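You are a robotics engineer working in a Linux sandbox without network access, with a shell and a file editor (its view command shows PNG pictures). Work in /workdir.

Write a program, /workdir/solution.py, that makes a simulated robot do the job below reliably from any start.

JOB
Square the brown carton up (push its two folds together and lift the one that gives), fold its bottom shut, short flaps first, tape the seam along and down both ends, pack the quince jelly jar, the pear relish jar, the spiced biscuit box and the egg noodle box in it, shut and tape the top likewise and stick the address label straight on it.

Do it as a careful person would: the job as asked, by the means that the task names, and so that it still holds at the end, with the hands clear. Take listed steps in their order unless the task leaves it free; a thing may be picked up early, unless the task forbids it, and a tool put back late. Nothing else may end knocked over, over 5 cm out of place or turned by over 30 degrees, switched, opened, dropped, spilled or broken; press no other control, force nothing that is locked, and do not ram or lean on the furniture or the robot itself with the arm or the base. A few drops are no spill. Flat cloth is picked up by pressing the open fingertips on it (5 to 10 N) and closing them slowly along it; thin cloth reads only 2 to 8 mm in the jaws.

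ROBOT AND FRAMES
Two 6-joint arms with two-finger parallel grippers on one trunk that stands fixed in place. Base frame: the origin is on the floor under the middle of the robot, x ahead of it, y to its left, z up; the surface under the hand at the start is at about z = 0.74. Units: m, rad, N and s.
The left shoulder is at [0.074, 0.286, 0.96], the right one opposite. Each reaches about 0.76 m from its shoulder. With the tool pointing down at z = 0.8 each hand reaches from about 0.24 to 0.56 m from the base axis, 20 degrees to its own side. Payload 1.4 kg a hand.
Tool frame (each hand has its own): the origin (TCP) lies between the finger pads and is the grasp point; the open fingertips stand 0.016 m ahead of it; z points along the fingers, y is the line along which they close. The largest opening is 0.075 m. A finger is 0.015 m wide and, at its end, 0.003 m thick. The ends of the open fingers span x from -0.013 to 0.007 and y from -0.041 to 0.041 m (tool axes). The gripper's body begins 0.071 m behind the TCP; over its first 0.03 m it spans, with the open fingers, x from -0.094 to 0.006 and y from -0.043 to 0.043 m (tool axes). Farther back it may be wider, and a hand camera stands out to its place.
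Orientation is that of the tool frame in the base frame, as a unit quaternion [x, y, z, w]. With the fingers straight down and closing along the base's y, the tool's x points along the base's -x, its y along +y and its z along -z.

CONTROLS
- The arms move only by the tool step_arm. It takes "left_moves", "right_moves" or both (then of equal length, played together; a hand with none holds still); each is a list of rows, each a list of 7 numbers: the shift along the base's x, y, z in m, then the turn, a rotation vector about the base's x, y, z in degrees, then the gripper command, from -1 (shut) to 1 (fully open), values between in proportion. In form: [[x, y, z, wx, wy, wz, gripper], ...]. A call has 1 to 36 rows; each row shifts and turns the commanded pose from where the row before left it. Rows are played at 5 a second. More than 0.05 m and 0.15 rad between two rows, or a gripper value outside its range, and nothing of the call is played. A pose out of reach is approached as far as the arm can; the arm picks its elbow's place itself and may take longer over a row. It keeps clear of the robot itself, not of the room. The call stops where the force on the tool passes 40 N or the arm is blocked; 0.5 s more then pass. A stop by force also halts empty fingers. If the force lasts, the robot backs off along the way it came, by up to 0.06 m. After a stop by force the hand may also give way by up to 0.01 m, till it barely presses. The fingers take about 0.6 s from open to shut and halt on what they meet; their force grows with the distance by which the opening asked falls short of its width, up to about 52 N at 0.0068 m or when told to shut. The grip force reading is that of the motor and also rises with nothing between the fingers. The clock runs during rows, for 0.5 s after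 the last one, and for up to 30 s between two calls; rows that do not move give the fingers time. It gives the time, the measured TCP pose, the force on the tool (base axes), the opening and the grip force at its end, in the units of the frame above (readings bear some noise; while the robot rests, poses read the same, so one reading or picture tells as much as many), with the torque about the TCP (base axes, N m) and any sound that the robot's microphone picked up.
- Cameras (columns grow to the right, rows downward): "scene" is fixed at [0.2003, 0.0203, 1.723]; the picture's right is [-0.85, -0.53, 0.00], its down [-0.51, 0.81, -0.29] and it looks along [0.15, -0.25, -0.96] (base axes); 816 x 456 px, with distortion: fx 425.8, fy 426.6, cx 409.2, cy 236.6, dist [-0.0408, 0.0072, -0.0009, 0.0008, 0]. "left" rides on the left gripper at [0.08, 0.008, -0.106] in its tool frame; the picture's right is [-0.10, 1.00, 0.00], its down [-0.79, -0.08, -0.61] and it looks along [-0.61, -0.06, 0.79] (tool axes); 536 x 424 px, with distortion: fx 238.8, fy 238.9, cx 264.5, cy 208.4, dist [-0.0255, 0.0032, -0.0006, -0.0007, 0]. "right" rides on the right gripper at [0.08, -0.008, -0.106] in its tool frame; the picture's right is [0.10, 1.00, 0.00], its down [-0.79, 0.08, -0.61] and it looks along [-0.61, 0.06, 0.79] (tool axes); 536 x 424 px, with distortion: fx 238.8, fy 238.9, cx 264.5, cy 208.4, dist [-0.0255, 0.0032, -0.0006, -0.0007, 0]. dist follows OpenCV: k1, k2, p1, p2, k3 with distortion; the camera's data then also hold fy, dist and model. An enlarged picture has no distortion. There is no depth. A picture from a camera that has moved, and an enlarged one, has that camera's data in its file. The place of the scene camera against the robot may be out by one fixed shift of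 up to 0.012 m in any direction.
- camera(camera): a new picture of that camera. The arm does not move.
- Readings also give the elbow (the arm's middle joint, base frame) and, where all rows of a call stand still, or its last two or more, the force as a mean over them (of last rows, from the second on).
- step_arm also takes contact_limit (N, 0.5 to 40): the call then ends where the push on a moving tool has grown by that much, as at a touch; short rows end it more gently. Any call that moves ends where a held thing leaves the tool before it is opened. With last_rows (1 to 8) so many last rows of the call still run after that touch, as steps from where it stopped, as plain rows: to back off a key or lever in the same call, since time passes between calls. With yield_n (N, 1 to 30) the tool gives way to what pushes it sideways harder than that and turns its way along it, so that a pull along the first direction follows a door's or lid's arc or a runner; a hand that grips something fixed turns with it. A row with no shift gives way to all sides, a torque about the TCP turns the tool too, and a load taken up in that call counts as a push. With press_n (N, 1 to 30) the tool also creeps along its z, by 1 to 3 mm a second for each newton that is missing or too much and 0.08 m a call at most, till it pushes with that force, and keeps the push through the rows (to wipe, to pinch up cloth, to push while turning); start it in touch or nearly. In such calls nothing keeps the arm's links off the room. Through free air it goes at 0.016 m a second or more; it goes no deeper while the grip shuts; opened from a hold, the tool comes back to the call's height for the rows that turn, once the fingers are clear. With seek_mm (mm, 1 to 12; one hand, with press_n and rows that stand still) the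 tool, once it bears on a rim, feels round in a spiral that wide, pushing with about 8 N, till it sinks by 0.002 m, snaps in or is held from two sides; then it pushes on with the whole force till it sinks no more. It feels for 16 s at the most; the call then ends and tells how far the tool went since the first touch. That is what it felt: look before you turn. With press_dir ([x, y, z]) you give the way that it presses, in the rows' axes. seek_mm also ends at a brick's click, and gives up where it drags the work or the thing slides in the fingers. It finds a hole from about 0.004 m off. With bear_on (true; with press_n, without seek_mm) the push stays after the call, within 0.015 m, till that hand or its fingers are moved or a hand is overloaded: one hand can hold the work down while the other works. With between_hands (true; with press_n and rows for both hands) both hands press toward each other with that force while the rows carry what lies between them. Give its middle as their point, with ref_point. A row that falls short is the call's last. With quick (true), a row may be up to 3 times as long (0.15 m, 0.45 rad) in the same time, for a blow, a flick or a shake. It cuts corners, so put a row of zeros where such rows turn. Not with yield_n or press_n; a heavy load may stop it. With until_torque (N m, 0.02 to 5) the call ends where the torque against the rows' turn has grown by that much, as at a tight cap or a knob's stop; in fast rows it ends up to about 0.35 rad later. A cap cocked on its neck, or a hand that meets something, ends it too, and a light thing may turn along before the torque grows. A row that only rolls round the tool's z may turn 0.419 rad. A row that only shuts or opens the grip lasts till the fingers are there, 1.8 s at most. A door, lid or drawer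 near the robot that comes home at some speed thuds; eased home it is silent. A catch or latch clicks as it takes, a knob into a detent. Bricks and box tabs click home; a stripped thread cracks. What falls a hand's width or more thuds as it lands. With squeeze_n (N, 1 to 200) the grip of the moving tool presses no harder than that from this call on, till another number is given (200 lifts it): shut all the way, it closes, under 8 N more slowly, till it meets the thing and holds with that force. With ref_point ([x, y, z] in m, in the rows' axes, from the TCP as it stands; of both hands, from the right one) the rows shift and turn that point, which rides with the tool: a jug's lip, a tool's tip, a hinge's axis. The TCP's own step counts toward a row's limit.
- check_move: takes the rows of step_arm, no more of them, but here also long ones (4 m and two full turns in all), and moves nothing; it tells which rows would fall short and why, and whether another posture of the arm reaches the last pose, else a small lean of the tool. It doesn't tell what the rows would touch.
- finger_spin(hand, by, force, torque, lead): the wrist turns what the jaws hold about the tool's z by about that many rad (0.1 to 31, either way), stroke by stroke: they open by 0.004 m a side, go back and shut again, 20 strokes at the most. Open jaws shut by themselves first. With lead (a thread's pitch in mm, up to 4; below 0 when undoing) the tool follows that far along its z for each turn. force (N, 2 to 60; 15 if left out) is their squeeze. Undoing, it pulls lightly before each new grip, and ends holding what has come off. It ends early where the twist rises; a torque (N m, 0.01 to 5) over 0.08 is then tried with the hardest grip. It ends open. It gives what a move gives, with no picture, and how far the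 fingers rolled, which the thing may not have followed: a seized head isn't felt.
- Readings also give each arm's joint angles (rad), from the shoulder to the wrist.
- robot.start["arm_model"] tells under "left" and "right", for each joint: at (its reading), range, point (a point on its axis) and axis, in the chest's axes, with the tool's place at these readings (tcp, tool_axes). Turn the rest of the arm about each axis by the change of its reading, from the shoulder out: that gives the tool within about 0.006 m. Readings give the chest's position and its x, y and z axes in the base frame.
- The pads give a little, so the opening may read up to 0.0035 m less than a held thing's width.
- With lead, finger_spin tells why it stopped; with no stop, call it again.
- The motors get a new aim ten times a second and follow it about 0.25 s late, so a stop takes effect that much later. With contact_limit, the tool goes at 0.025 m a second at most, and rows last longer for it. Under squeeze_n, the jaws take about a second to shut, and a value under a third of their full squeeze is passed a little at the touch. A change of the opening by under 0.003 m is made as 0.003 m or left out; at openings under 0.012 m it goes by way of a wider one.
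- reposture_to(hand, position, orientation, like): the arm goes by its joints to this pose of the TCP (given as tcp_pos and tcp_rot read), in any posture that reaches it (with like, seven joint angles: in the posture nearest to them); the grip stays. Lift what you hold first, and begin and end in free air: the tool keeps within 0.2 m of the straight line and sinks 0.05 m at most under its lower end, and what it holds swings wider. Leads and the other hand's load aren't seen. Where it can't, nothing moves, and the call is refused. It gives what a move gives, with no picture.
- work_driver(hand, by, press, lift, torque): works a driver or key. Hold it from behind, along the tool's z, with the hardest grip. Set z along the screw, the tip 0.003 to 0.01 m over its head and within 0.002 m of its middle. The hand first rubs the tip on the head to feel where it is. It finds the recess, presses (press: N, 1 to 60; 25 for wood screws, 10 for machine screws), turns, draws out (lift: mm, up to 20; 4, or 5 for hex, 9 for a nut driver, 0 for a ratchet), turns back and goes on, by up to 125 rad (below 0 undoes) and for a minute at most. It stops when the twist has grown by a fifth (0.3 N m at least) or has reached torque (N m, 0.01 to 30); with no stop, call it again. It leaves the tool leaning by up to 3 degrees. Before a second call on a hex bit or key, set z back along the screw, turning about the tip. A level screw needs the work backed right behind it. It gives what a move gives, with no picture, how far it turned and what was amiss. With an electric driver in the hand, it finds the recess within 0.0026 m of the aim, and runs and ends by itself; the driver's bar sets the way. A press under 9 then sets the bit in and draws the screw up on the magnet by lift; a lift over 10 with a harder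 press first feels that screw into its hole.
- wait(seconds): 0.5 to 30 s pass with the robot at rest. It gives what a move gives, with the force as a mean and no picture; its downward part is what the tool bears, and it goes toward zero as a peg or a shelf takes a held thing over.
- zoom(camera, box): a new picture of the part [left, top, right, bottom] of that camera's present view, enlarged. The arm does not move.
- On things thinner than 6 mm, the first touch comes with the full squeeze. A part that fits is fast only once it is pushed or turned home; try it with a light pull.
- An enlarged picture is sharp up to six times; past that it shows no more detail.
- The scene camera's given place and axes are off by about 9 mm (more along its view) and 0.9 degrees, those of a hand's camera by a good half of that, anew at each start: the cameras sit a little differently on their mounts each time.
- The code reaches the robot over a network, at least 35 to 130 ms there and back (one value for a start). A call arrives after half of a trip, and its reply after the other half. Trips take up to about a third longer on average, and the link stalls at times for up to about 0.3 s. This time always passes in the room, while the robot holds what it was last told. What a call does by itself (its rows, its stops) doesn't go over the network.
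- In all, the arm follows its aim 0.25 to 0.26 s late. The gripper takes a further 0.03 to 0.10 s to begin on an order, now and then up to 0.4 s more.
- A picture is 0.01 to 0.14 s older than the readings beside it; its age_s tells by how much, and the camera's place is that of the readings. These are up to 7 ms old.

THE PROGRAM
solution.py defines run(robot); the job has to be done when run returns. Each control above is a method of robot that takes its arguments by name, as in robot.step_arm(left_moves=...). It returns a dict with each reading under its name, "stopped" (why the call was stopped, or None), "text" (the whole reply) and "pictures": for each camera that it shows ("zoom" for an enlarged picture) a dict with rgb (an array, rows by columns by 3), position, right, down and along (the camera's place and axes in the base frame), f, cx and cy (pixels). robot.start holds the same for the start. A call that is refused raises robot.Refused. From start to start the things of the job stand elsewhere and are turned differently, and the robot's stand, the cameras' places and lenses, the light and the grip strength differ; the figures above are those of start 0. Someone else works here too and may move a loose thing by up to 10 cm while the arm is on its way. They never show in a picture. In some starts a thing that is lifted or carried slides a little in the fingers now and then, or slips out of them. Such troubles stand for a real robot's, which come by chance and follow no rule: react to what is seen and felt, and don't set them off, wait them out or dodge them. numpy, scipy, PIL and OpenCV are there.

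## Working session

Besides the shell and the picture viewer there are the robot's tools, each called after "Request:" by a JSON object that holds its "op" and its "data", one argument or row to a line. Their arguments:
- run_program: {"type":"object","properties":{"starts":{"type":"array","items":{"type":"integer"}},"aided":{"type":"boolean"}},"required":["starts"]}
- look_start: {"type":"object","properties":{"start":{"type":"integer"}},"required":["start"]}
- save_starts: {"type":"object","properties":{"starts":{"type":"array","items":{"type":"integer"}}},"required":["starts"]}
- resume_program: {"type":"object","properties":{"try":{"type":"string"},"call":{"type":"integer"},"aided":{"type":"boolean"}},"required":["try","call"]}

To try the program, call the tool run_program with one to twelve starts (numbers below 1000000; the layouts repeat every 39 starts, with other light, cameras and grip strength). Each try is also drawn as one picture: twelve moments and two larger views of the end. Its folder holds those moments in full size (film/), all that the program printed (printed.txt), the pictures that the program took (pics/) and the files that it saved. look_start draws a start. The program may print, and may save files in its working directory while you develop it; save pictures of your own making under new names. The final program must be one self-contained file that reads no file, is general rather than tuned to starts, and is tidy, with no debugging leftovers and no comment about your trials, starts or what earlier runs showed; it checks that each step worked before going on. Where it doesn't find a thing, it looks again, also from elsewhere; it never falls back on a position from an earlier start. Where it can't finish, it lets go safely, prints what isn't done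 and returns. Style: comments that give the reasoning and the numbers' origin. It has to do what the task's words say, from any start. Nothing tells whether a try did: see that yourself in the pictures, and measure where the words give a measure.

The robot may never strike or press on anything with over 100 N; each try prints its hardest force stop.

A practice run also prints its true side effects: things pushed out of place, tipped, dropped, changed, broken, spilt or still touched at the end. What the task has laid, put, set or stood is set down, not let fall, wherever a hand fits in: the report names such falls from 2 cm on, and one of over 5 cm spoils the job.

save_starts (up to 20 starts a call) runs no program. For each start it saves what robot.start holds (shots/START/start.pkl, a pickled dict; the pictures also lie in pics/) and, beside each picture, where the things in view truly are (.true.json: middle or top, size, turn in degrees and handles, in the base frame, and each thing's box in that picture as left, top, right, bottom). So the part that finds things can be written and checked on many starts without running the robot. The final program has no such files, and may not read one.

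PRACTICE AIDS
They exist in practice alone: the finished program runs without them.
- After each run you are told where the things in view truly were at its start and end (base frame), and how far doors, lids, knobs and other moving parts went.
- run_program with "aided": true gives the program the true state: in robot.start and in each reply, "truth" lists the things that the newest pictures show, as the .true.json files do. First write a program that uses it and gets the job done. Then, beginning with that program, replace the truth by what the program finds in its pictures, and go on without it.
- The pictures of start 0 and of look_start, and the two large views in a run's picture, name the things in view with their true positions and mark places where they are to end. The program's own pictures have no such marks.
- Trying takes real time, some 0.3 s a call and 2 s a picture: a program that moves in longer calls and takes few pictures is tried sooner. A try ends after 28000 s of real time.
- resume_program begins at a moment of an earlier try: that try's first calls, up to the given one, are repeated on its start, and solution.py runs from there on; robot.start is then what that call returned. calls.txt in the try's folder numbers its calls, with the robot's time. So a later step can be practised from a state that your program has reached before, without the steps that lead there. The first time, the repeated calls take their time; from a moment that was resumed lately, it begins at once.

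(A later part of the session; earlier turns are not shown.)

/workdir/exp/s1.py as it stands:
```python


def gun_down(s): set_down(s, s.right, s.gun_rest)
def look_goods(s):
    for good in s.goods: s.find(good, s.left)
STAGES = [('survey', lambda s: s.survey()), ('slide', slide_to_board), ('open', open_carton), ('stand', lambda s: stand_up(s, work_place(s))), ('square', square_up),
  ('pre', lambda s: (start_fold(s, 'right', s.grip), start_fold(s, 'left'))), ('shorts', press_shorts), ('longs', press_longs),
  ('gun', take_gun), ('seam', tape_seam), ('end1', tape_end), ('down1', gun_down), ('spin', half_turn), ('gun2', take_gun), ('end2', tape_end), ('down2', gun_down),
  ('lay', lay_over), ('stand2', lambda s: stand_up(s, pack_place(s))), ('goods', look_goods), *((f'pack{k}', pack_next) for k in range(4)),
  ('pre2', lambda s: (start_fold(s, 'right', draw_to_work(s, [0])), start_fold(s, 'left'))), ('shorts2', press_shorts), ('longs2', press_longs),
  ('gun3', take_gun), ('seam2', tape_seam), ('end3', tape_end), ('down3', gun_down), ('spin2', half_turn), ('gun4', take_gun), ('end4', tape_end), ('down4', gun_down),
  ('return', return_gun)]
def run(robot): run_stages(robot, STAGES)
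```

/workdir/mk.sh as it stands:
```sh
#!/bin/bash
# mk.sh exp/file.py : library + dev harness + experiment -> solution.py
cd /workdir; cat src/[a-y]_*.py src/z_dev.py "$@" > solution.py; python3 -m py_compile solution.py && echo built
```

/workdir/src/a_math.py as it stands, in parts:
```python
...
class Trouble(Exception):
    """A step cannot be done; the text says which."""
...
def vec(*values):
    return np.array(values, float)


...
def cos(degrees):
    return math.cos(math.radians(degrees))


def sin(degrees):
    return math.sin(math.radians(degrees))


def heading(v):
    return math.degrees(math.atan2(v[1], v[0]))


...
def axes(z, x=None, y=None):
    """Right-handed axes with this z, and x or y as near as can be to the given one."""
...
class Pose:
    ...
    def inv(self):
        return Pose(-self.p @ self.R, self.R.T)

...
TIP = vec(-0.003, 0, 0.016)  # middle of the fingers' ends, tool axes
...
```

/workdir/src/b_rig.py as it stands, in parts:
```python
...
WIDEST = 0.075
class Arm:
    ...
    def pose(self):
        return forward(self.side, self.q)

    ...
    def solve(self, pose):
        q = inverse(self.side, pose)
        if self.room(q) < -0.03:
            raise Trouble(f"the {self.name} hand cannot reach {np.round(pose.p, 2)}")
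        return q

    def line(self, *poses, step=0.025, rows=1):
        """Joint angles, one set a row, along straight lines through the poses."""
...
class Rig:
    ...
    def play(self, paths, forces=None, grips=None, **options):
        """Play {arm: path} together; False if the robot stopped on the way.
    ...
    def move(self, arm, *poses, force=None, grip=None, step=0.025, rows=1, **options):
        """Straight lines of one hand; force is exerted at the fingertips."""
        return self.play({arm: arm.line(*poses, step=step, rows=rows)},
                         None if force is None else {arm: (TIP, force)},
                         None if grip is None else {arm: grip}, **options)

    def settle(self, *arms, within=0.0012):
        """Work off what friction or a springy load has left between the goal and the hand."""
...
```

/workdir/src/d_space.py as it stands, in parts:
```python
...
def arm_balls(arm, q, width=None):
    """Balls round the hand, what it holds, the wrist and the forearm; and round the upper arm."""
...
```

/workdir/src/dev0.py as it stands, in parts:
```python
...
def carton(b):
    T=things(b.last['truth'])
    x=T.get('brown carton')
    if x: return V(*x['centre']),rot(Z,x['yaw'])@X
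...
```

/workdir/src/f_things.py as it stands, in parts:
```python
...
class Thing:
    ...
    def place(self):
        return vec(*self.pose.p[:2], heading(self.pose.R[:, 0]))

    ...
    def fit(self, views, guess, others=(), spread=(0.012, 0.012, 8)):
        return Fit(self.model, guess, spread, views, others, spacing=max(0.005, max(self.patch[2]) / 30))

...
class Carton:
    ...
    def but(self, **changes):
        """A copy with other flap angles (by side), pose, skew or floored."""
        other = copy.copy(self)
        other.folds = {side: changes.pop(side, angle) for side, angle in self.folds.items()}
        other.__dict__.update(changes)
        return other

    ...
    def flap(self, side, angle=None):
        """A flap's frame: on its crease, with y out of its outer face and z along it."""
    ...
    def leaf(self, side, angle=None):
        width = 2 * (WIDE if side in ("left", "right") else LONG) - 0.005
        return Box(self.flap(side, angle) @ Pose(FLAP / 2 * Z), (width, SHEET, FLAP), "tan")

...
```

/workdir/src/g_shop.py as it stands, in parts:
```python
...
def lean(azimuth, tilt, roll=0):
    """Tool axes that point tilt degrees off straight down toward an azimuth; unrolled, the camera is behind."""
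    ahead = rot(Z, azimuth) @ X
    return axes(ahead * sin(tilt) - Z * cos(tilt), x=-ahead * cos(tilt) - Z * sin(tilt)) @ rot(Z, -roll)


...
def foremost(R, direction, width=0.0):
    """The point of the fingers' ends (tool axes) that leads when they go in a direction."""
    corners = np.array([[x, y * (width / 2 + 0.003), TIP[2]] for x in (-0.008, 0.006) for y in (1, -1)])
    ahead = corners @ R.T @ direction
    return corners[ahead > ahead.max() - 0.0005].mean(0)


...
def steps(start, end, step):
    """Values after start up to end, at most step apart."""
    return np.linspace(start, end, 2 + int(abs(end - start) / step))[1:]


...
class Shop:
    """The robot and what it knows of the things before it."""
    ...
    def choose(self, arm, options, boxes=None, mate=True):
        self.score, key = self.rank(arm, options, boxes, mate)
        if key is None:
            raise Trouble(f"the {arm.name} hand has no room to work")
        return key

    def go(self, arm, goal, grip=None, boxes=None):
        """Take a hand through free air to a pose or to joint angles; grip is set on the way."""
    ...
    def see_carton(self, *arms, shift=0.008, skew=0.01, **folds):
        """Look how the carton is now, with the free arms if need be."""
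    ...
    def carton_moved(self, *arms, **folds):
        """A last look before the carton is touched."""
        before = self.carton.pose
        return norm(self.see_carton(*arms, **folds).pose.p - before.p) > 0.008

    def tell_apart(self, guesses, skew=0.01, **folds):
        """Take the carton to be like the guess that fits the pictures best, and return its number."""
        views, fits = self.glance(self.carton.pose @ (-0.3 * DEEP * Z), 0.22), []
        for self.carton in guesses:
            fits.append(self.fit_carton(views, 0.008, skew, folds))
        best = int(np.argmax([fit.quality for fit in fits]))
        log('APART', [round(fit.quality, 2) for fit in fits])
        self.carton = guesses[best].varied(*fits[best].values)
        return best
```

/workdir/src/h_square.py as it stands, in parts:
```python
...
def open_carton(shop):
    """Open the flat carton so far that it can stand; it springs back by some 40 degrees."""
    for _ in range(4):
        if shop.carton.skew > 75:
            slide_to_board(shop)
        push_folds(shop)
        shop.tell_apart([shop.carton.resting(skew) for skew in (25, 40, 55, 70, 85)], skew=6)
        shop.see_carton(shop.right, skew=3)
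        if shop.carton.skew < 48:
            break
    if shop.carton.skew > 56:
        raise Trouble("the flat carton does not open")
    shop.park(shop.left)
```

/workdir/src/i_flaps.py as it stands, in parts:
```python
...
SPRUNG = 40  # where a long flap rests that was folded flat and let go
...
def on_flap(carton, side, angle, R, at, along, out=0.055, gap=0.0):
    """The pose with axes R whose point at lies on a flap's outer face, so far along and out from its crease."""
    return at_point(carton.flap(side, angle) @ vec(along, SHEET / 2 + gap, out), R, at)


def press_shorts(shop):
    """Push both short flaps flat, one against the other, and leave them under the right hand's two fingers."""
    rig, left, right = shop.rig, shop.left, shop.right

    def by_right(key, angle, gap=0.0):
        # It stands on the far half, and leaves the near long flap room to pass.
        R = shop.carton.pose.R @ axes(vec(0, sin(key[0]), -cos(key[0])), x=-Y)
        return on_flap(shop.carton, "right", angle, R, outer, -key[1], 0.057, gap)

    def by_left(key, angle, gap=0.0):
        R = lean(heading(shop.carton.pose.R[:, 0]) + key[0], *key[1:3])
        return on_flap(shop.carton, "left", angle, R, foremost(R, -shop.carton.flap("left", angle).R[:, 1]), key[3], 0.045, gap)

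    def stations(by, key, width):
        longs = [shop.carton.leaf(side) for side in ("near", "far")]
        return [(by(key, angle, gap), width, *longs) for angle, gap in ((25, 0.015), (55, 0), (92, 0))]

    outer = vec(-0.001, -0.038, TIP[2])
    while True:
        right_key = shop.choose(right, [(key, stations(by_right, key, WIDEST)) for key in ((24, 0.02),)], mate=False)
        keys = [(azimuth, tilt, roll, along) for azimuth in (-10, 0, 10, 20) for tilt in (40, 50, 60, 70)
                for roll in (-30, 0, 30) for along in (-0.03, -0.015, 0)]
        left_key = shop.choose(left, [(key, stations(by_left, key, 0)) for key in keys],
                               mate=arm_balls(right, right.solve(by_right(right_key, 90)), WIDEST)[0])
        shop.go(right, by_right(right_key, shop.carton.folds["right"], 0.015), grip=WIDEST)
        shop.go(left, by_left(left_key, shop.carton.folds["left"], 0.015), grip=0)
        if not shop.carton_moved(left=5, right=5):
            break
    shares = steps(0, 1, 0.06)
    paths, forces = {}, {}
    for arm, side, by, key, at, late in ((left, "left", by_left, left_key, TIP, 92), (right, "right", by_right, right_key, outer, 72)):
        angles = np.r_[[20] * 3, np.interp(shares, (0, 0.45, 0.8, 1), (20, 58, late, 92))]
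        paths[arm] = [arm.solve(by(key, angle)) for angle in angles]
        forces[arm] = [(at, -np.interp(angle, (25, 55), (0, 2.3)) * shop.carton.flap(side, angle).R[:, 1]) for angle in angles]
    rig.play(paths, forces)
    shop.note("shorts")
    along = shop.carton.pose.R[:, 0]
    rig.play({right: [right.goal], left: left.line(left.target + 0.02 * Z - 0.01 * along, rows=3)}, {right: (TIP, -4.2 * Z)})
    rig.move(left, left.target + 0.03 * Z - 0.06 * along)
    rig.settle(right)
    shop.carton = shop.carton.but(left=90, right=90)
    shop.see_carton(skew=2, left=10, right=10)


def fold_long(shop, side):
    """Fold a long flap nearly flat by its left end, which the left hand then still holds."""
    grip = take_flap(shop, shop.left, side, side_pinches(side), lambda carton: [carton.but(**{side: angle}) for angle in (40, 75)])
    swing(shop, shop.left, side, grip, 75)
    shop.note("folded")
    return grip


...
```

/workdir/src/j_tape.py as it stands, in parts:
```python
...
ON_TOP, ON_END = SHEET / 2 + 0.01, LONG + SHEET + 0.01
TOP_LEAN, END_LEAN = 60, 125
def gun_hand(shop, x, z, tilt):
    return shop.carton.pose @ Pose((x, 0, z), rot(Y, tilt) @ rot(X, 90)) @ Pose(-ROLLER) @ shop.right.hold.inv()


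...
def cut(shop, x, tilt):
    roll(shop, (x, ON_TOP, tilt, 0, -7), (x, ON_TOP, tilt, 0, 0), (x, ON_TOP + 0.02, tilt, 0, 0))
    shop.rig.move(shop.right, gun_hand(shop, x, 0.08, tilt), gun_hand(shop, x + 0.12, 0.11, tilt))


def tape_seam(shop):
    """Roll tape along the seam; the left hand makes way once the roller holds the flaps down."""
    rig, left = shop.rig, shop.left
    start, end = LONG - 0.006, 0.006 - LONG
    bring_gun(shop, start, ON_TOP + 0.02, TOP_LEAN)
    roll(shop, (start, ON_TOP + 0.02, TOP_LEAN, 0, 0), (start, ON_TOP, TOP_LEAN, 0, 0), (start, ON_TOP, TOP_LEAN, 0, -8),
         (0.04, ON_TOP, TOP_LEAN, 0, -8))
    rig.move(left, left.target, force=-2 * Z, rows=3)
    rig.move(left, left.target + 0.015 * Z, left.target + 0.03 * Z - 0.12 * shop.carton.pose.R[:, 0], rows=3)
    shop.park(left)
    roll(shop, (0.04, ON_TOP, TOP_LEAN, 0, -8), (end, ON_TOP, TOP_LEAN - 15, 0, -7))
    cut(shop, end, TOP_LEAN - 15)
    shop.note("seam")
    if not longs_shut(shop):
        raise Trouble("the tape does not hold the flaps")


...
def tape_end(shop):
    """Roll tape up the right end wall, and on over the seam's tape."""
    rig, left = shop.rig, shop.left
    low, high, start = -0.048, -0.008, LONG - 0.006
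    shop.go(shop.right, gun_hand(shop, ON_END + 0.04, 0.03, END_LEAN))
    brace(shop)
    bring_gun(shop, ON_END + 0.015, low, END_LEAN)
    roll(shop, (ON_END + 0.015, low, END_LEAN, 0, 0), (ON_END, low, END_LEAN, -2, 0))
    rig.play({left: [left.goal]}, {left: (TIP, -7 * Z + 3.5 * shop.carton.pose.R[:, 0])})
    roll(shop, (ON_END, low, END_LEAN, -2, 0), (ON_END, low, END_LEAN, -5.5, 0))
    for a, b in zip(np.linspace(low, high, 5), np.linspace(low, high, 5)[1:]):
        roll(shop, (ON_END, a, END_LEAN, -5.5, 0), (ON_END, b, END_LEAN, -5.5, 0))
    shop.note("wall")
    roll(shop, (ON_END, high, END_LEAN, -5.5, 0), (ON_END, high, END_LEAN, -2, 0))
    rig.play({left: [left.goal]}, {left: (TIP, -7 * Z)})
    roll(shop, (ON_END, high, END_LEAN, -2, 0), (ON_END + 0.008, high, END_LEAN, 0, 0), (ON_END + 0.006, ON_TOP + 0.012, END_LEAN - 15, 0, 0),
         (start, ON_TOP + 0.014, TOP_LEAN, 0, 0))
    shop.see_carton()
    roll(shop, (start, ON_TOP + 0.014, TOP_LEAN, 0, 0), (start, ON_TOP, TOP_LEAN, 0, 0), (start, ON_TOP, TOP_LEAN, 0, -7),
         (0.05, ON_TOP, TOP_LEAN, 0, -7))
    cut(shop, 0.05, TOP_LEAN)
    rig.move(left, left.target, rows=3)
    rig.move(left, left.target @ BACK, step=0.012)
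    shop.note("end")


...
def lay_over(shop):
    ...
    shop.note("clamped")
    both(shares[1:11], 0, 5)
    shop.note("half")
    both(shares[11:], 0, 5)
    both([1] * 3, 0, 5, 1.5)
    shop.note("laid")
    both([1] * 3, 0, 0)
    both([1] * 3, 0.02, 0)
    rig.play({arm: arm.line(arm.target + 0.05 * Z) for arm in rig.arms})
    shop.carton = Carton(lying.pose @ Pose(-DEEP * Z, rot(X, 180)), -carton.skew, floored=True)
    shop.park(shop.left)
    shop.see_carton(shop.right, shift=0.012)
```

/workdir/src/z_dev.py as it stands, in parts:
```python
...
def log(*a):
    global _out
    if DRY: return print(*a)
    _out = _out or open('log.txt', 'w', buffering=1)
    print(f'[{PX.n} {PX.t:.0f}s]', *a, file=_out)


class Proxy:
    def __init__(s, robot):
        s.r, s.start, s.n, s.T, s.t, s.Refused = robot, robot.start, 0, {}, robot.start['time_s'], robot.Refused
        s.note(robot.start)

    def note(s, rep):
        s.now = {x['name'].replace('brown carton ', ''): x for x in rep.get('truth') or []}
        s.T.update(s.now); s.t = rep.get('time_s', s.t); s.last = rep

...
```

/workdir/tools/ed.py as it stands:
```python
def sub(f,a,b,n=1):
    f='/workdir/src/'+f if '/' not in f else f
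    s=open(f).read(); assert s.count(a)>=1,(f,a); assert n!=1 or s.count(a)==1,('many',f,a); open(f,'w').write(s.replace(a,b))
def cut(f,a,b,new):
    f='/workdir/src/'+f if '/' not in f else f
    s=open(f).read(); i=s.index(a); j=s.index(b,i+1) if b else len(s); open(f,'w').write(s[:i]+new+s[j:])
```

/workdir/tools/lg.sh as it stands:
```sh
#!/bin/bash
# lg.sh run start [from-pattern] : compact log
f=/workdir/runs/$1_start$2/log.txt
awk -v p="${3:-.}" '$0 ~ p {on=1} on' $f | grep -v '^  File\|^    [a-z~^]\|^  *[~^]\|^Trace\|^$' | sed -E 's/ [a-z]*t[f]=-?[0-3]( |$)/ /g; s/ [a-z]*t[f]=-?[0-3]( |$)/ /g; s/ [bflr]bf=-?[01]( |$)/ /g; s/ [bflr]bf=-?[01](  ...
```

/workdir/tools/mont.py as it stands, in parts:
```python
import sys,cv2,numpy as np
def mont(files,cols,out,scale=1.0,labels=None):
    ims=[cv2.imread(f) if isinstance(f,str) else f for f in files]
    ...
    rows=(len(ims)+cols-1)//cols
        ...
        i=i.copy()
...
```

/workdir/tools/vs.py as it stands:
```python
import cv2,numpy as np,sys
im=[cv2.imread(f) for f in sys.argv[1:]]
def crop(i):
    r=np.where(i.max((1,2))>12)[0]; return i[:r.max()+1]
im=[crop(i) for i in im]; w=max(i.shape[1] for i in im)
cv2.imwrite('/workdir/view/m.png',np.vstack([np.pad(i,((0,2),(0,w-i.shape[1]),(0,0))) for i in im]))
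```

```bash
cd /workdir; python3 - <<'E'
exec(open('/workdir/tools/ed.py').read())
f='src/i_flaps.py'
cut(f,'def press_shorts','def fold_long','''def press_shorts(shop):
    """Push both short flaps flat, one against the other, and leave them under the right hand's two fingers."""
    rig, left, right = shop.rig, shop.left, shop.right
    outer = vec(-0.001, -0.038, TIP[2])

    def by_right(angle, gap=0.0):
        # It stands on the far half, and leaves the near long flap room to pass. On its way the
        # fingertip slips some 4 mm toward the crease, so it is aimed that much beyond its place.
        R = shop.carton.pose.R @ axes(vec(0, sin(24), -cos(24)), x=-Y)
        return on_flap(shop.carton, "right", angle, R, outer, -0.02, 0.061, gap)

    def by_left(angle, gap=0.0, key=None):
        azimuth, tilt, roll, along = key or chosen
        R = lean(heading(shop.carton.pose.R[:, 0]) + azimuth, tilt, roll)
        return on_flap(shop.carton, "left", angle, R, foremost(R, -shop.carton.flap("left", angle).R[:, 1]), along, 0.045, gap)

    for _ in range(5):
        longs = [shop.carton.leaf(side) for side in ("near", "far")]
        keys = [(azimuth, tilt, roll, along) for azimuth in (-10, 0, 10, 20) for tilt in (40, 50, 60, 70)
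                for roll in (-30, 0, 30) for along in (-0.03, -0.015, 0)]
        chosen = shop.choose(left, [(key, [(by_left(angle, gap, key), 0, *longs) for angle, gap in ((25, 0.015), (55, 0), (92, 0))])
                                    for key in keys], mate=arm_balls(right, right.solve(by_right(90)), WIDEST)[0])
        shop.go(right, by_right(shop.carton.folds["right"], 0.015), grip=WIDEST)
        shop.go(left, by_left(shop.carton.folds["left"], 0.015), grip=0)
        if shop.carton_moved(left=5, right=5):
            continue
        paths, forces = {}, {}
        for arm, side, by, at, late in ((left, "left", by_left, TIP, 92), (right, "right", by_right, outer, 72)):
            rest = shop.carton.folds[side]
            angles = np.interp(steps(-0.2, 1, 0.06), (0, 0.45, 0.8, 1), (rest - 5, 58, late, 92))
            paths[arm] = [arm.solve(by(angle)) for angle in angles]
            forces[arm] = [(at, -np.interp(angle - rest, (0, 30), (0, 2.5)) * shop.carton.flap(side, angle).R[:, 1]) for angle in angles]
        rig.play(paths, forces)
        shop.note("shorts")
        rig.play({right: [right.goal], left: left.line(left.target + 0.02 * Z, rows=3)}, {right: (TIP, -4.5 * Z)})
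        rig.move(left, left.target + 0.03 * Z - 0.07 * shop.carton.pose.R[:, 0])
        rig.settle(right)
        shop.carton = shop.carton.but(left=90, right=90)
        # Each finger overlaps its flap by 11 mm; a flap that is 5 degrees short of flat bars the long ones.
        off = shop.see_carton(skew=2, left=10, right=10).pose.inv() @ right.tip
        log('OFF', off.round(4))
        if abs(off[0]) < 0.007 and off[2] < 0.007:
            return
        rig.move(right, right.target + 0.07 * Z, step=0.012)
        shop.carton = shop.carton.but(left=SPRUNG, right=SPRUNG)
        shop.see_carton(skew=2, left=12, right=12)
    raise Trouble("the short flaps do not go flat")


''')
f='src/g_shop.py'
sub(f,'''        """Take the carton to be like the guess that fits the pictures best, and return its number."""''','''        """Take the carton to be like the first guess, unless another fits clearly better; returns its number."""''')
sub(f,"best = int(np.argmax([fit.quality for fit in fits]))","best = int(np.argmax([fit.quality + 0.05 * (fit is fits[0]) for fit in fits]))")
sub('src/h_square.py','for skew in (25, 40, 55, 70, 85)]','for skew in (40, 25, 55, 70, 85)]')
f='src/j_tape.py'
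sub(f,'''    shop.note("seam")
''','''    shop.go(shop.right, gun_hand(shop, ON_END + 0.04, 0.03, END_LEAN))
    shop.note("seam")
''')
sub(f,"""    rig.play({arm: arm.line(arm.target + 0.05 * Z) for arm in rig.arms})
    shop.carton = Carton""","""    shop.carton = Carton""")
E
./mk.sh exp/s1.py; ls runs/046_start0/ck* runs/046_start9/ck*
```

```text
built
runs/046_start0/ck_0036_63.6_survey.pkl
runs/046_start0/ck_0046_96.3_slide.pkl
runs/046_start0/ck_0075_157.4_open.pkl
runs/046_start0/ck_0092_188.2_stand.pkl
runs/046_start0/ck_0129_254.2_square.pkl
runs/046_start0/ck_0153_286.7_pre.pkl
runs/046_start0/ck_0168_310.4_shorts.pkl
runs/046_start0/ck_0218_374.5_longs.pkl
runs/046_start0/ck_0261_427.3_gun.pkl
runs/046_start9/ck_0036_62.8_survey.pkl
runs/046_start9/ck_0096_138.8_slide.pkl
runs/046_start9/ck_0123_196.6_open.pkl
runs/046_start9/ck_0140_226.1_stand.pkl
runs/046_start9/ck_0174_288.0_square.pkl
runs/046_start9/ck_0196_317.8_pre.pkl
runs/046_start9/ck_0211_339.9_shorts.pkl
runs/046_start9/ck_0259_406.0_longs.pkl
runs/046_start9/ck_0304_458.3_gun.pkl
```

Request:
{"op": "resume_program", "data": {
  "try": "runs/046_start0",
  "call": 261,
  "aided": true
}}

```text
start 0: the program crashed; ended at 427 s after 0 calls; force stops 0; side effects: parcel gun is still touched; parcel back bottom is still touched; parcel front bottom is still touched; picture: runs/047_start0/film.png
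truly, at the start (base frame, m): brown carton middle [0.398, -0.234, 0.742], turned -84.0 degrees; quince jelly jar middle [0.303, 0.07, 0.782], turned -88.0 degrees; brown carton inside top [0.354, -0.238, 0.811], turned -84.0 degrees; pear relish jar middle [0.306, -0.026, 0.782], turned -88.0 degrees; spiced biscuit box middle [0.388, 0.077, 0.776], turned -88.0 degrees; egg noodle box middle [0.391, -0.033, 0.781], turned -88.0 degrees; address label middle [0.509, 0.029, 0.823], turned -88.0 degrees; brown carton left bottom flap middle [0.315, -0.215, 0.748], turned to 0.0 degrees (shut 90.0, open 0.0); brown carton front bottom flap middle [0.314, -0.243, 0.742], turned to 0.0 degrees (shut 90.0, open 0.0); brown carton left wall middle [0.395, -0.206, 0.748], turned to 2.0 degrees (shut 90.0, open 0.0); parts board middle [0.434, 0.026, 0.744], turned -88.0 degrees; brown carton back bottom flap middle [0.328, -0.377, 0.75], turned to 0.0 degrees (shut 90.0, open 0.0); brown carton back wall middle [0.413, -0.368, 0.75], turned to 178.0 degrees (shut 90.0, open 0.0); brown carton left top flap middle [0.476, -0.198, 0.748], turned to 0.0 degrees (shut 90.0, open 0.0); brown carton front top flap middle [0.483, -0.225, 0.742], turned to 0.0 degrees (shut 90.0, open 0.0); label feeder middle [0.535, 0.029, 0.785], turned -88.0 degrees
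truly, at the end (base frame, m): brown carton middle [0.365, -0.227, 0.859], turned -87.0 degrees; quince jelly jar middle [0.303, 0.071, 0.782], turned -88.0 degrees; brown carton inside top [0.434, -0.223, 0.904], turned -87.0 degrees; pear relish jar middle [0.306, -0.025, 0.782], turned -88.0 degrees; spiced biscuit box middle [0.388, 0.078, 0.776], turned -88.0 degrees; egg noodle box middle [0.391, -0.032, 0.781], turned -88.0 degrees; address label middle [0.509, 0.03, 0.823], turned -88.0 degrees; brown carton left bottom flap middle [0.431, -0.158, 0.906], turned to 89.7 degrees (shut 90.0, open 0.0); brown carton back bottom flap middle [0.468, -0.216, 0.911], turned to 87.5 degrees (shut 90.0, open 0.0); brown carton front bottom flap middle [0.399, -0.225, 0.91], turned to 90.0 degrees (shut 90.0, open 0.0); blue tape gun middle [0.35, -0.62, 0.847], turned 34.0 degrees; brown carton left wall middle [0.428, -0.124, 0.859], turned to 91.9 degrees (shut 90.0, open 0.0); brown carton back wall middle [0.503, -0.214, 0.859], turned to 88.1 degrees (shut 90.0, open 0.0); brown carton right bottom flap middle [0.436, -0.283, 0.906], turned to 89.7 degrees (shut 90.0, open 0.0); brown carton left top flap middle [0.428, -0.124, 0.778], turned to 0.0 degrees (shut 90.0, open 0.0); parts board middle [0.428, -0.589, 0.744], turned -89.0 degrees
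truly, parts that move: brown carton left bottom flap turns from 90 (shut) to 0 (open) degrees: 0 at the start, 0 to 97.3 on the way, 89.7 at the end; brown carton front bottom flap turns from 90 (shut) to 0 (open) degrees: 0 at the start, -1.9 to 90.3 on the way, 90 at the end; brown carton left wall turns from 90 (shut) to 0 (open) degrees: 2 at the start, 2 to 135 on the way, 91.9 at the end; brown carton back bottom flap turns from 90 (shut) to 0 (open) degrees: 0 at the start, -4.3 to 87.6 on the way, 87.5 at the end; brown carton back wall turns from 90 (shut) to 0 (open) degrees: 178 at the start, 45 to 178 on the way, 88.1 at the end; brown carton left top flap turns from 90 (shut) to 0 (open) degrees: 0 at the start, 0 to 0.1 on the way, 0 at the end; brown carton front top flap turns from 90 (shut) to 0 (open) degrees: 0 at the start, -1.1 to 4 on the way, 2 at the end; brown carton back top flap turns from 90 (shut) to 0 (open) degrees: 0 at the start, -0.4 to 2.7 on the way, -0.4 at the end
Traceback (most recent call last):
  File "solution.py", line 2459, in run
    def run(robot): run_stages(robot, STAGES)
                    ~~~~~~~~~~^^^^^^^^^^^^^^^
  File "solution.py", line 2432, in run_stages
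    fresh = Shop.__new__(Shop); fresh.__init__(PX)
                                ~~~~~~~~~~~~~~^^^^
  File "solution.py", line 1238, in __init__
    self.rig = Rig(robot)
               ~~~^^^^^^^
  File "solution.py", line 299, in __init__
    arm.mount = arm.read_pose.inv() @ View(robot.start["pictures"][arm.name]).pose
                                           ~~~~~~~~~~~~~~~~~~~~~~~^^^^^^^^^^
KeyError: 'left'
```

```bash
cd /workdir; python3 - <<'E'
exec(open('/workdir/tools/ed.py').read())
sub('src/z_dev.py',"fresh = Shop.__new__(Shop); fresh.__init__(PX)","fresh = Shop(types.SimpleNamespace(start=pickle.load(open('/workdir/shots/0/start.pkl', 'rb'))))")
E
./mk.sh exp/s1.py
```

```text
built
```

Request:
{"op": "resume_program", "data": {
  "try": "runs/046_start0",
  "call": 261,
  "aided": true
}}

```text
start 0: the program ran to its end; ended at 1148 s after 517 calls; force stops 1, the hardest at 59 N; side effects: none; picture: runs/048_start0/film.png
truly, at the start (base frame, m): brown carton middle [0.398, -0.234, 0.742], turned -84.0 degrees; quince jelly jar middle [0.303, 0.07, 0.782], turned -88.0 degrees; brown carton inside top [0.354, -0.238, 0.811], turned -84.0 degrees; pear relish jar middle [0.306, -0.026, 0.782], turned -88.0 degrees; spiced biscuit box middle [0.388, 0.077, 0.776], turned -88.0 degrees; egg noodle box middle [0.391, -0.033, 0.781], turned -88.0 degrees; address label middle [0.509, 0.029, 0.823], turned -88.0 degrees; brown carton left bottom flap middle [0.315, -0.215, 0.748], turned to 0.0 degrees (shut 90.0, open 0.0); brown carton front bottom flap middle [0.314, -0.243, 0.742], turned to 0.0 degrees (shut 90.0, open 0.0); brown carton left wall middle [0.395, -0.206, 0.748], turned to 2.0 degrees (shut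 90.0, open 0.0); parts board middle [0.434, 0.026, 0.744], turned -88.0 degrees; brown carton back bottom flap middle [0.328, -0.377, 0.75], turned to 0.0 degrees (shut 90.0, open 0.0); brown carton back wall middle [0.413, -0.368, 0.75], turned to 178.0 degrees (shut 90.0, open 0.0); brown carton left top flap middle [0.476, -0.198, 0.748], turned to 0.0 degrees (shut 90.0, open 0.0); brown carton front top flap middle [0.483, -0.225, 0.742], turned to 0.0 degrees (shut 90.0, open 0.0); label feeder middle [0.535, 0.029, 0.785], turned -88.0 degrees
truly, at the end (base frame, m): brown carton middle [0.384, -0.396, 0.793], turned 113.0 degrees; quince jelly jar middle [0.484, -0.35, 0.77], turned -150.0 degrees; brown carton inside top [0.447, -0.369, 0.748], turned 113.0 degrees; pear relish jar middle [0.428, -0.38, 0.769], turned 121.0 degrees; spiced biscuit box middle [0.459, -0.334, 0.828], turned 23.0 degrees; egg noodle box middle [0.388, -0.331, 0.777], turned -59.0 degrees; address label middle [0.509, 0.03, 0.823], turned -88.0 degrees; brown carton back top flap middle [0.506, -0.348, 0.877], turned to 13.5 degrees (shut 90.0, open 0.0); brown carton right top flap middle [0.41, -0.281, 0.874], turned to -1.5 degrees (shut 90.0, open 0.0); brown carton front top flap middle [0.383, -0.396, 0.878], turned to -1.4 degrees (shut 90.0, open 0.0); brown carton right wall middle [0.41, -0.282, 0.792], turned to 91.8 degrees (shut 90.0, open 0.0); brown carton left top flap middle [0.487, -0.46, 0.874], turned to -1.4 degrees (shut 90.0, open 0.0); brown carton back wall middle [0.513, -0.345, 0.792], turned to 88.2 degrees (shut 90.0, open 0.0); brown carton right bottom flap middle [0.423, -0.314, 0.746], turned to 89.6 degrees (shut 90.0, open 0.0); brown carton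 back bottom flap middle [0.481, -0.359, 0.742], turned to 89.9 degrees (shut 90.0, open 0.0); brown carton left wall middle [0.487, -0.46, 0.792], turned to 91.8 degrees (shut 90.0, open 0.0)
truly, parts that move: brown carton left bottom flap turns from 90 (shut) to 0 (open) degrees: 0 at the start, 0 to 90 on the way, 89.6 at the end; brown carton front bottom flap turns from 90 (shut) to 0 (open) degrees: 0 at the start, 0 to 90.3 on the way, 89.9 at the end; brown carton left wall turns from 90 (shut) to 0 (open) degrees: 2 at the start, 2 to 91.9 on the way, 91.8 at the end; brown carton back bottom flap turns from 90 (shut) to 0 (open) degrees: 0 at the start, 0 to 90.2 on the way, 89.9 at the end; brown carton back wall turns from 90 (shut) to 0 (open) degrees: 178 at the start, 88.1 to 178 on the way, 88.2 at the end; brown carton left top flap turns from 90 (shut) to 0 (open) degrees: 0 at the start, -1.5 to 2.3 on the way, -1.4 at the end; brown carton front top flap turns from 90 (shut) to 0 (open) degrees: 0 at the start, -1.8 to 2 on the way, -1.4 at the end; brown carton right bottom flap turns from 90 (shut) to 0 (open) degrees: 89.7 at the start, 89.6 to 90 on the way, 89.6 at the end
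resumed /workdir/runs/046_start0/ck_0261_427.3_gun.pkl
FAILED in shorts2 Trouble('the short flaps do not go flat') call 777 t=1148
```

```bash
cd /workdir; W=175 tools/lg.sh 048 0 | grep -v 'ROLL\|carton_moved' | sed -E 's/ l: F=\[[^]]*\] err=\[[^]]*\] w=0.0[0-9]+ r:/ r:/; s/ [bflr][bt]f=(89|90|91)//g; s/ lw=9[12]//' | awk '/ck pre2/{exit} {print}' | cut -c1-165
```

```text
[266 436s] HELD q=0.48 n=3 slid=[-0.7 1.7 -5. ] +-[0.9 1.1 0.7] w=0.0218 F=[0.7 -0.2 -1.1] <_held:2418>
[268 436s] SEE q=0.72 n=2 d=[-0. -1.] p=[0.425 -0.222 0.91 ] yaw=-86.4 skew=-2.3 folds=[90, 90, 90, 90] | C=[0.365, -0.227, 0.859] yaw=-87 tilt=90 bbf=88 r
[273 444s] SOUND rip, rip <roll:1979 tape_seam:2004>
[277 457s] SOUND rip, rip, rip <roll:1979 tape_seam:2009>
[279 461s] SOUND snap <cut:1996 tape_seam:2010>
[281 466s] NOTE seam r: F=[2. 0. -2.] err=[-1. -0. 7.] w=0.0218 C=[0.365, -0.227, 0.859] yaw=-87 tilt=90 rbf
[282 466s] APART [0.67, 0.58, 0.61, 0.54]
[282 466s] == ck seam
[283 468s] choose l 1.32 #9/24 az=-87 tilt=45 x=[-1. -0.1 0. ] 0.0s <brace:2027>
[286 474s] SEE q=0.60 n=2 d=[-0. 0.] p=[0.426 -0.222 0.91 ] yaw=-86.7 skew=-2.3 folds=[90, 90, 90, 90] | C=[0.365, -0.227, 0.859] yaw=-87 tilt=90 rb
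[296 483s] HELD q=0.40 n=3 slid=[6.2 0.5 1.9] +-[0.8 0.6 0.4] w=0.0218 F=[1.5 -0.2 -1. ] <_held:2418>
[298 483s] SEE q=0.56 n=2 d=[1. -4.] p=[0.427 -0.226 0.91 ] yaw=-87.1 skew=-2.3 folds=[90, 90, 90, 90] | C=[0.366, -0.23, 0.859] yaw=-87 tilt=90 rbf
[303 489s] SOUND rip <roll:1979 tape_end:2044>
[306 492s] SOUND rip <roll:1979 tape_end:2048>
[308 494s] SOUND rip <roll:1979 tape_end:2048>
[310 496s] NOTE wall r: F=[-2. 6.8 -3. ] err=[0. 1. -1.] w=0.0218 C=[0.366, -0.23, 0.859] yaw=-87 tilt=90 lw
[315 502s] SEE q=0.55 n=2 d=[-1. 0.] p=[0.427 -0.226 0.91 ] yaw=-87.3 skew=-2.3 folds=[90, 90, 90, 90] | C=[0.366, -0.23, 0.859] yaw=-87 tilt=90 rbf
[316 505s] SOUND rip, rip <roll:1979 tape_end:2055>
[318 509s] SOUND snap <cut:1996 tape_end:2057>
[321 512s] NOTE end r: F=[-2.3 0.4 -1.4] err=[0. -1. 10.] w=0.0218 C=[0.365, -0.232, 0.859] yaw=-87 tilt=90 l
[321 512s] == ck end1
[329 525s] NOTE down r: F=[-0.7 0.3 -0.8] err=[2. -2. 3.] w=0.0218 C=[0.365, -0.232, 0.859] yaw=-87 tilt=90 l
[331 530s] == ck down1
[331 530s] choose l 1.17 #196/540 az=-30 tilt=60 x=[-0.1 0.6 -0.8] 0.1s <quarter_turn:2084>
[331 530s] choose r 1.02 #341/720 az=60 tilt=8 x=[-0.9 -0.5 -0.1] 0.3s <quarter_turn:2084>
[338 551s] SEE q=0.62 n=3 d=[-1. -1.] p=[0.426 -0.227 0.91 ] yaw=-86.7 skew=-2.3 folds=[90, 90, 90, 90] | C=[0.365, -0.232, 0.859] yaw=-87 tilt=90 r
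[348 564s] SEE q=0.47 n=3 d=[-3. 3.] p=[0.417 -0.232 0.91 ] yaw=178.8 skew=-2.3 folds=[90, 90, 90, 90] | C=[0.426, -0.16, 0.859] yaw=178 tilt=90 rbf
[348 564s] choose l 1.12 #157/540 az=-30 tilt=45 x=[0.1 0.9 -0.4] 0.2s <quarter_turn:2084>
[348 564s] choose r 1.02 #56/720 az=0 tilt=8 x=[-1. 0. -0.1] 0.3s <quarter_turn:2084>
[354 580s] SEE q=0.52 n=3 d=[2. -0.] p=[0.419 -0.232 0.91 ] yaw=178.4 skew=-2.3 folds=[90, 90, 90, 90] | C=[0.426, -0.16, 0.859] yaw=178 tilt=90 rbf
[364 593s] SEE q=0.48 n=3 d=[2. 4.] p=[0.422 -0.231 0.91 ] yaw=86.8 skew=-2.3 folds=[90, 90, 90, 90] | C=[0.501, -0.233, 0.859] yaw=86 tilt=90 rbf=9
[364 593s] == ck spin
[366 593s] FIND the tape gun q=0.54 [0.344 -0.629 33.5 ] moved [-0. -8. 0.] <take_gun:1943>
[369 599s] FIND the tape gun q=0.50 [0.347 -0.627 33.152] moved [3. 2. -0.] <pick_up:1875>
[379 610s] NOTE grip r: F=[-0.2 -0.1 0.8] err=[0. 2. -1.] w=0.0218 C=[0.501, -0.233, 0.859] yaw=86 tilt=90 
[381 612s] == ck gun2
[382 617s] choose l 1.32 #9/24 az=-93 tilt=45 x=[-1. 0.1 0. ] 0.0s <brace:2027>
[385 623s] SEE q=0.53 n=2 d=[1. -2.] p=[0.423 -0.232 0.91 ] yaw=-94.0 skew=-2.3 folds=[90, 90, 90, 90] | C=[0.501, -0.233, 0.859] yaw=86 tilt=90 <c
[395 632s] HELD q=0.43 n=3 slid=[-1. 1.9 0.9] +-[0.9 0.6 0.4] w=0.0218 F=[0.6 -0.2 -1.1] <_held:2418>
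[397 632s] SEE q=0.51 n=2 d=[1. -2.] p=[0.423 -0.234 0.91 ] yaw=-94.5 skew=-2.3 folds=[90, 90, 90, 90] | C=[0.501, -0.235, 0.859] yaw=86 tilt=90 <b
[402 638s] SOUND rip <roll:1979 tape_end:2046>
[403 639s] SOUND rip <roll:1979 tape_end:2048>
[405 641s] SOUND rip <roll:1979 tape_end:2048>
[407 642s] NOTE wall r: F=[1.7 6. -3.5] err=[0. 2. 2.] w=0.0218 C=[0.501, -0.235, 0.859] yaw=86 tilt=90 rbf=
[412 648s] SEE q=0.53 n=2 d=[-1. -0.] p=[0.422 -0.234 0.91 ] yaw=-94.6 skew=-2.3 folds=[90, 90, 90, 90] | C=[0.501, -0.235, 0.859] yaw=86 tilt=90 <
[413 652s] SOUND rip, rip <roll:1979 tape_end:2055>
[415 656s] SOUND snap <cut:1996 tape_end:2057>
[418 658s] NOTE end r: F=[-1.2 -0.1 -1.4] err=[-1. -1. 13.] w=0.0218 C=[0.5, -0.235, 0.859] yaw=86 tilt=90 rb
[418 658s] == ck end2
[424 670s] NOTE down r: F=[-0.2 0.4 0.5] err=[-0. -3. -1.] w=0.0218 C=[0.5, -0.235, 0.859] yaw=86 tilt=90 rbf=
[426 675s] == ck down2
[426 675s] choose l 1.02 #29/54 az=-54 tilt=69 x=[0.7 0.7 -0.4] 0.0s <lay_over:2130>
[426 675s] choose r 1.16 #31/54 az=41 tilt=79 x=[-0.3 0. -1. ] 0.0s <lay_over:2130>
[432 694s] SEE q=0.60 n=3 d=[0. 0.] p=[0.423 -0.234 0.91 ] yaw=-93.8 skew=-2.3 folds=[90, 90, 90, 90] | C=[0.5, -0.235, 0.859] yaw=86 tilt=90 <carto
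[439 701s] NOTE clamped r: F=[-1.1 4.7 0.3] err=[-0. 0. -0.] w=0.0000 C=[0.502, -0.235, 0.859] yaw=84 tilt=90 
[441 704s] NOTE half r: F=[-0.5 -0.6 0.9] err=[-9. 21. 4.] w=0.0000 C=[0.432, -0.231, 0.742] yaw=74 tilt=0
[444 708s] NOTE laid r: F=[0. 0. -5.2] err=[-3. 28. 27.] w=0.0000 C=[0.432, -0.23, 0.742] yaw=74 tilt=0 lw
[449 716s] SEE q=0.68 n=2 d=[-20. -13.] p=[0.376 -0.232 0.811] yaw=-107.8 skew=2.3 | C=[0.435, -0.241, 0.744] yaw=72 tilt=1 <lay_over:2154>
[449 716s] == ck lay
[449 716s] choose r 1.24 #9/18 az=-18 tilt=47 x=[-0.3 -1. 0. ] 0.0s <take_flap:1622>
[452 724s] SEE q=0.69 n=2 d=[2. 0.] p=[0.378 -0.233 0.811] yaw=-106.8 skew=2.3 folds=[0, 0, 0, -1] | C=[0.435, -0.243, 0.742] yaw=73 tilt=0 <carton_
[459 736s] NOTE pinch r: F=[-1.4 0.2 0.7] err=[3. 1. -1.] w=0.0028 C=[0.449, -0.247, 0.777] yaw=73 tilt=45 r
[462 743s] NOTE stood r: F=[0.1 -0.8 -3.1] err=[1. 3. 2.] w=0.0028 C=[0.39, -0.175, 0.792] yaw=8 tilt=90 btf=10 lw
[466 746s] SEE q=0.62 n=2 d=[-3. 12.] p=[0.387 -0.238 0.843] yaw=-171.4 skew=1.7 folds=[0, 0, 0, 1] | C=[0.388, -0.167, 0.792] yaw=9 tilt=90 <stand_
[466 746s] == ck stand2
[468 746s] FIND the biscuit box q=0.73 [0.378 0.077 92.027] moved [-1. 1. 0.] <look_goods:2451>
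[470 746s] FIND the noodle box q=0.76 [0.381 -0.033 91.724] moved [-1. 0. -0.] <look_goods:2451>
[472 746s] FIND a jar q=0.64 [0.296 -0.026 0. ] moved [-0. -0. 0.] <look_goods:2451>
[473 746s] FIND a jar q=0.62 [0.292 0.071 0. ] moved [-2. 1. 0.] <look_goods:2451>
[473 746s] == ck goods
[473 746s] direct a jar 1.15
[476 753s] FIND a jar q=0.51 [0.296 0.072 0. ] moved [4. 2. 0.] <pick_up:1875>
[487 764s] NOTE grip r: F=[-0.1 0.2 -1.5] err=[1. 1. 3.] w=0.0492 C=[0.388, -0.167, 0.792] yaw=9 tilt=90 rb
[489 767s] choose r 1.40 #2/3 az=9 tilt=16 x=[-0.1 1. 0. ] 0.0s <put_in:2247>
[492 772s] HELD q=0.55 n=2 slid=[4. -7.8 -11.4] +-[1.4 2.5 1.8] w=0.0492 F=[-2. -0.5 4.6] <_held:2418>
[494 772s] SEE q=0.69 n=2 d=[-0. 0.] p=[0.387 -0.237 0.843] yaw=-171.1 skew=1.7 folds=[0, 0, 1, 1] | C=[0.388, -0.167, 0.792] yaw=9 tilt=90 <put_in:
[498 780s] STOP stopped in row 14 (right hand): the force on the tool passed its limit at 59 N (the readings are from after the stop); the commanded pose is now the 
[499 780s] NOTE in r: F=[-0.1 -0. -1.7] err=[0. 0. 0.] w=0.0494 C=[0.381, -0.182, 0.84] yaw=10 tilt=112 btf=38
[502 784s] NOTE left r: F=[-0.2 0. -0.8] err=[3. 1. 2.] w=0.0580 C=[0.384, -0.184, 0.84] yaw=10 tilt=112 btf=38 lbf=9
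[503 786s] == ck pack0
[503 786s] direct a jar 1.14
[506 793s] FIND a jar q=0.56 [0.296 -0.024 0. ] moved [-0. 2. 0.] <pick_up:1875>
[517 804s] NOTE grip r: F=[0. 0.3 -0.6] err=[2. 1. -5.] w=0.0496 C=[0.379, -0.155, 0.792] yaw=9 tilt=90 
[519 807s] choose r 1.40 #2/3 az=9 tilt=16 x=[0.2 -1. 0. ] 0.0s <put_in:2247>
[522 813s] HELD q=0.70 n=1 slid=[-0.9 0.8 3.9] +-[1.4 2.2 1.7] w=0.0496 F=[1.2 0.5 -6.6] <_held:2418>
[524 813s] SEE q=0.56 n=2 d=[-8. 12.] p=[0.379 -0.225 0.843] yaw=-170.4 skew=1.7 folds=[0, 0, -1, -3] | C=[0.379, -0.155, 0.792] yaw=9 tilt=90 btf=15 <put_
[533 824s] NOTE in r: F=[1. -0.9 -12.7] err=[6. 6. 14.] w=0.0504 C=[0.379, -0.155, 0.792] yaw=9 tilt=90 btf=15 lbf=9
[536 828s] NOTE left r: F=[-7.1 0.1 3.2] err=[39. 14. 3.] w=0.0596 C=[0.377, -0.157, 0.792] yaw=9 tilt=90 btf=15 lbf
[537 831s] == ck pack1
[537 831s] direct the noodle box 1.09
[540 836s] FIND the noodle box q=0.85 [0.333 -0.013 90.403] moved [-48. 20. -1.] <pick_up:1875>
[540 836s] direct the noodle box 0.95
[543 838s] FIND the noodle box q=0.82 [0.334 -0.012 90.092] moved [1. 1. -0.] <pick_up:1875>
[554 850s] NOTE grip r: F=[-0.1 0.6 -1.6] err=[4. 1. -3.] w=0.0582 C=[0.366, -0.16, 0.792] yaw=7 tilt=90 rbf=9
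[556 852s] choose r 1.40 #2/3 az=10 tilt=16 x=[-0.2 1. 0. ] 0.0s <put_in:2247>
[559 858s] HELD q=0.86 n=2 slid=[-2.5 2.2 0.8] +-[1.3 1.9 1.5] w=0.0582 F=[-1.7 -3.6 4.4] <_held:2418>
[561 858s] SEE q=0.50 n=2 d=[-17. -5.] p=[0.362 -0.229 0.843] yaw=-173.3 skew=1.7 folds=[0, 0, -2, -3] | C=[0.366, -0.16, 0.792] yaw=7 tilt=90 btf=15 rbf=9
[570 869s] NOTE in r: F=[-0.2 -1.7 -0.6] err=[2. 7. 1.] w=0.0592 C=[0.366, -0.159, 0.792] yaw=7 tilt=90 btf=15 lbf=9
[572 873s] SHORT right hand out of reach, approached as far as the arm can: row 1 (row 1: the arm can't take that pose from this posture; short by 0.0 m and 0.052 ra
[573 873s] NOTE left r: F=[-0.1 0.1 0.1] err=[0. 0. 0.] w=0.0600 C=[0.366, -0.16, 0.792] yaw=7 tilt=90 btf=15
[574 875s] == ck pack2
[574 875s] direct the biscuit box -0.6
[574 875s] spot [0.32 -0.02] 0.052 [1.3 1.3 1.3 1.1 1.3 1.3 1.3]
[574 875s] relay the biscuit box 1.0 ('left', array([-0.77, 0. , -0.64]))
[578 885s] choose l 1.40 #28/60 az=-35 tilt=30 x=[-0.7 0.5 -0.5] 0.0s <face:1314>
[581 888s] FIND the biscuit box q=0.53 [0.378 0.077 91.695] moved [0. 0. -0.] <pick_up:1875>
[582 892s] direct the biscuit box -0.6
[582 892s] spot [0.32 -0.02] 0.052 [1.3 1.3 1.3 1.1 1.3 1.3 1.3]
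[582 892s] relay the biscuit box 1.0 ('left', array([-0.77, 0. , -0.64]))
[586 899s] choose l 1.40 #28/60 az=-35 tilt=30 x=[-0.7 0.5 -0.5] 0.0s <face:1314>
[589 902s] FIND the biscuit box q=0.54 [0.378 0.077 91.671] moved [0. 0. -0.] <pick_up:1875>
[590 906s] direct the biscuit box -0.6
[590 906s] spot [0.32 -0.02] 0.052 [1.3 1.3 1.3 1.1 1.3 1.3 1.3]
[590 906s] relay the biscuit box 1.0 ('left', array([-0.77, 0. , -0.64]))
[594 913s] FIND the biscuit box q=0.61 [0.378 0.077 91.631] moved [-0. -0. -0.] <pick_up:1875>
[603 923s] NOTE grip r: F=[-1.9 7.2 35.5] err=[-13. -2. -36.] w=0.0680 C=[0.366, -0.159, 0.792] yaw=7 tilt=90 btf=15 rbf=9
[605 927s] STOP stopped in row 6 (left hand): the held thing left the tool; the commanded pose is now the measured one <pick_up:1890 relay:2232>
[609 930s] FIND the biscuit box q=0.54 [0.372 0.045 88.354] moved [-5. -32. -3.] <pick_up:1897>
[610 936s] direct the biscuit box 1.09
[613 943s] FIND the biscuit box q=0.74 [0.374 0.045 88.572] moved [1. -0. 0.] <pick_up:1875>
[624 955s] NOTE grip r: F=[-0.3 0. 1.3] err=[1. -1. -3.] w=0.0462 C=[0.366, -0.159, 0.792] yaw=7 tilt=90
[626 958s] STOP stopped in row 6 (right hand): the held thing left the tool; the commanded pose is now the measured one <pick_up:1890 pack_next:2272>
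[630 962s] FIND the biscuit box q=0.88 [0.372 0.042 88.559] moved [-2. -3. -0.] <pick_up:1897>
[630 962s] direct the biscuit box 1.09
[633 964s] FIND the biscuit box q=0.79 [0.372 0.042 88.585] moved [0. 0. 0.] <pick_up:1875>
[641 974s] NOTE grip r: F=[0. 0.4 0.5] err=[-1. -3. -2.] w=0.0462 C=[0.366, -0.159, 0.792] yaw=7 tilt=90 rbf=9
[643 976s] choose r 1.40 #2/3 az=7 tilt=16 x=[0.1 -1. 0. ] 0.0s <put_in:2247>
[646 981s] HELD q=0.82 n=1 slid=[1.7 1.4 -0.3] +-[1.5 2. 1.8] w=0.0462 F=[0.5 -0.3 -0.2] <_held:2418>
[648 981s] SEE q=0.62 n=2 d=[-0. -0.] p=[0.362 -0.23 0.843] yaw=-172.9 skew=1.7 folds=[0, 0, -1, -6] | C=[0.366, -0.159, 0.792] yaw=7 tilt=90 btf=15 <put_i
[657 993s] NOTE in r: F=[0.3 0.3 -2.6] err=[2. -3. 6.] w=0.0464 C=[0.366, -0.16, 0.792] yaw=7 tilt=90 btf=14 rb
[660 997s] NOTE left r: F=[-0.1 0.3 -2.7] err=[6. -3. 8.] w=0.0562 C=[0.366, -0.16, 0.792] yaw=7 tilt=90 btf=14
[661 999s] == ck pack3
[661 999s] choose r 1.02 #13/30 az=-85 tilt=10 x=[-0.1 1. -0.2] 0.0s <take_flap:1622>
[665 1011s] SEE q=0.57 n=2 d=[1. -0.] p=[0.363 -0.23 0.843] yaw=-173.1 skew=1.7 folds=[0, 1, -1, -6] | C=[0.366, -0.16, 0.792] yaw=7 tilt=90 btf=14 
[669 1016s] NOTE pinch r: F=[-0.1 -0.1 0.8] err=[1. 0. -2.] w=0.0028 C=[0.366, -0.16, 0.792] yaw=7 tilt=90 btf=14 lbf=
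[672 1024s] SEE q=0.55 n=2 d=[2. -0.] p=[0.422 -0.235 0.843] yaw=-92.6 skew=1.7 folds=[0, -1, -1, -6] | C=[0.363, -0.228, 0.792] yaw=87 tilt=90 btf=14 lw=
[674 1028s] NOTE prefold r: F=[2.6 -0.3 -6. ] err=[5. -3. 34.] w=0.0288 C=[0.367, -0.197, 0.799] yaw=87 tilt=90 btf=14
[679 1034s] SEE q=0.53 n=2 d=[4. 33.] p=[0.426 -0.202 0.843] yaw=-93.4 skew=1.7 folds=[0, 18, -1, -6] | C=[0.367, -0.195, 0.792] yaw=87 tilt=90 btf=14 lw=
[679 1034s] choose r 0.96 #0/30 az=85 tilt=0 x=[-1. 0.1 0. ] 0.1s <take_flap:1622>
[682 1039s] SEE q=0.54 n=2 d=[0. -1.] p=[0.427 -0.204 0.843] yaw=-93.6 skew=1.7 folds=[0, 18, -1, -6] | C=[0.367, -0.195, 0.792] yaw=87 tilt=90 btf=14 <ca
[689 1048s] NOTE pinch r: F=[-0. -0.1 -0.6] err=[1. 1. 1.] w=0.0028 C=[0.367, -0.195, 0.792] yaw=87 tilt=90 btf=14 rbf
[691 1052s] NOTE prefold r: F=[-0. -0.3 -6.1] err=[9. 5. 24.] w=0.0272 C=[0.37, -0.227, 0.792] yaw=86 tilt=90 btf=14 r
[696 1057s] SEE q=0.40 n=2 d=[3. -10.] p=[0.43 -0.214 0.843] yaw=-94.9 skew=1.6 folds=[16, 18, -1, -6] | C=[0.368, -0.225, 0.792] yaw=85 tilt=90 btf=14 rbf
```

```bash
cd /workdir; r=runs/048_start0; grep -h 'SHORT\|STOP' $r/log.txt | cut -c1-420; python3 tools/mont.py view/m.png 4 0.42 $r/k0439_clamped.jpg $r/k0441_half.jpg $r/k0444_laid.jpg $r/k0487_grip.jpg $r/k0499_in.jpg $r/k0533_in.jpg $r/k0570_in.jpg $r/k0657_in.jpg;  cp view/m.png view/a.png; python3 tools/vs.py view/a.png $r/k0492_held.jpg $r/k0494_fit.jpg
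```

```text
[498 780s]    STOP stopped in row 14 (right hand): the force on the tool passed its limit at 59 N (the readings are from after the stop); the commanded pose is now the m <put_in:2253 pack_next:2273>
[572 873s]    SHORT  right hand out of reach, approached as far as the arm can: row 1 (row 1: the arm can't take that pose from this posture; short by 0.0 m and 0.052 rad) right joints allow a turn abou <put_in:2259 pack_next:2273>
[605 927s]    STOP stopped in row 6 (left hand): the held thing left the tool; the commanded pose is now the measured one <pick_up:1890 relay:2232>
[626 958s]    STOP stopped in row 6 (right hand): the held thing left the tool; the commanded pose is now the measured one <pick_up:1890 pack_next:2272>
```

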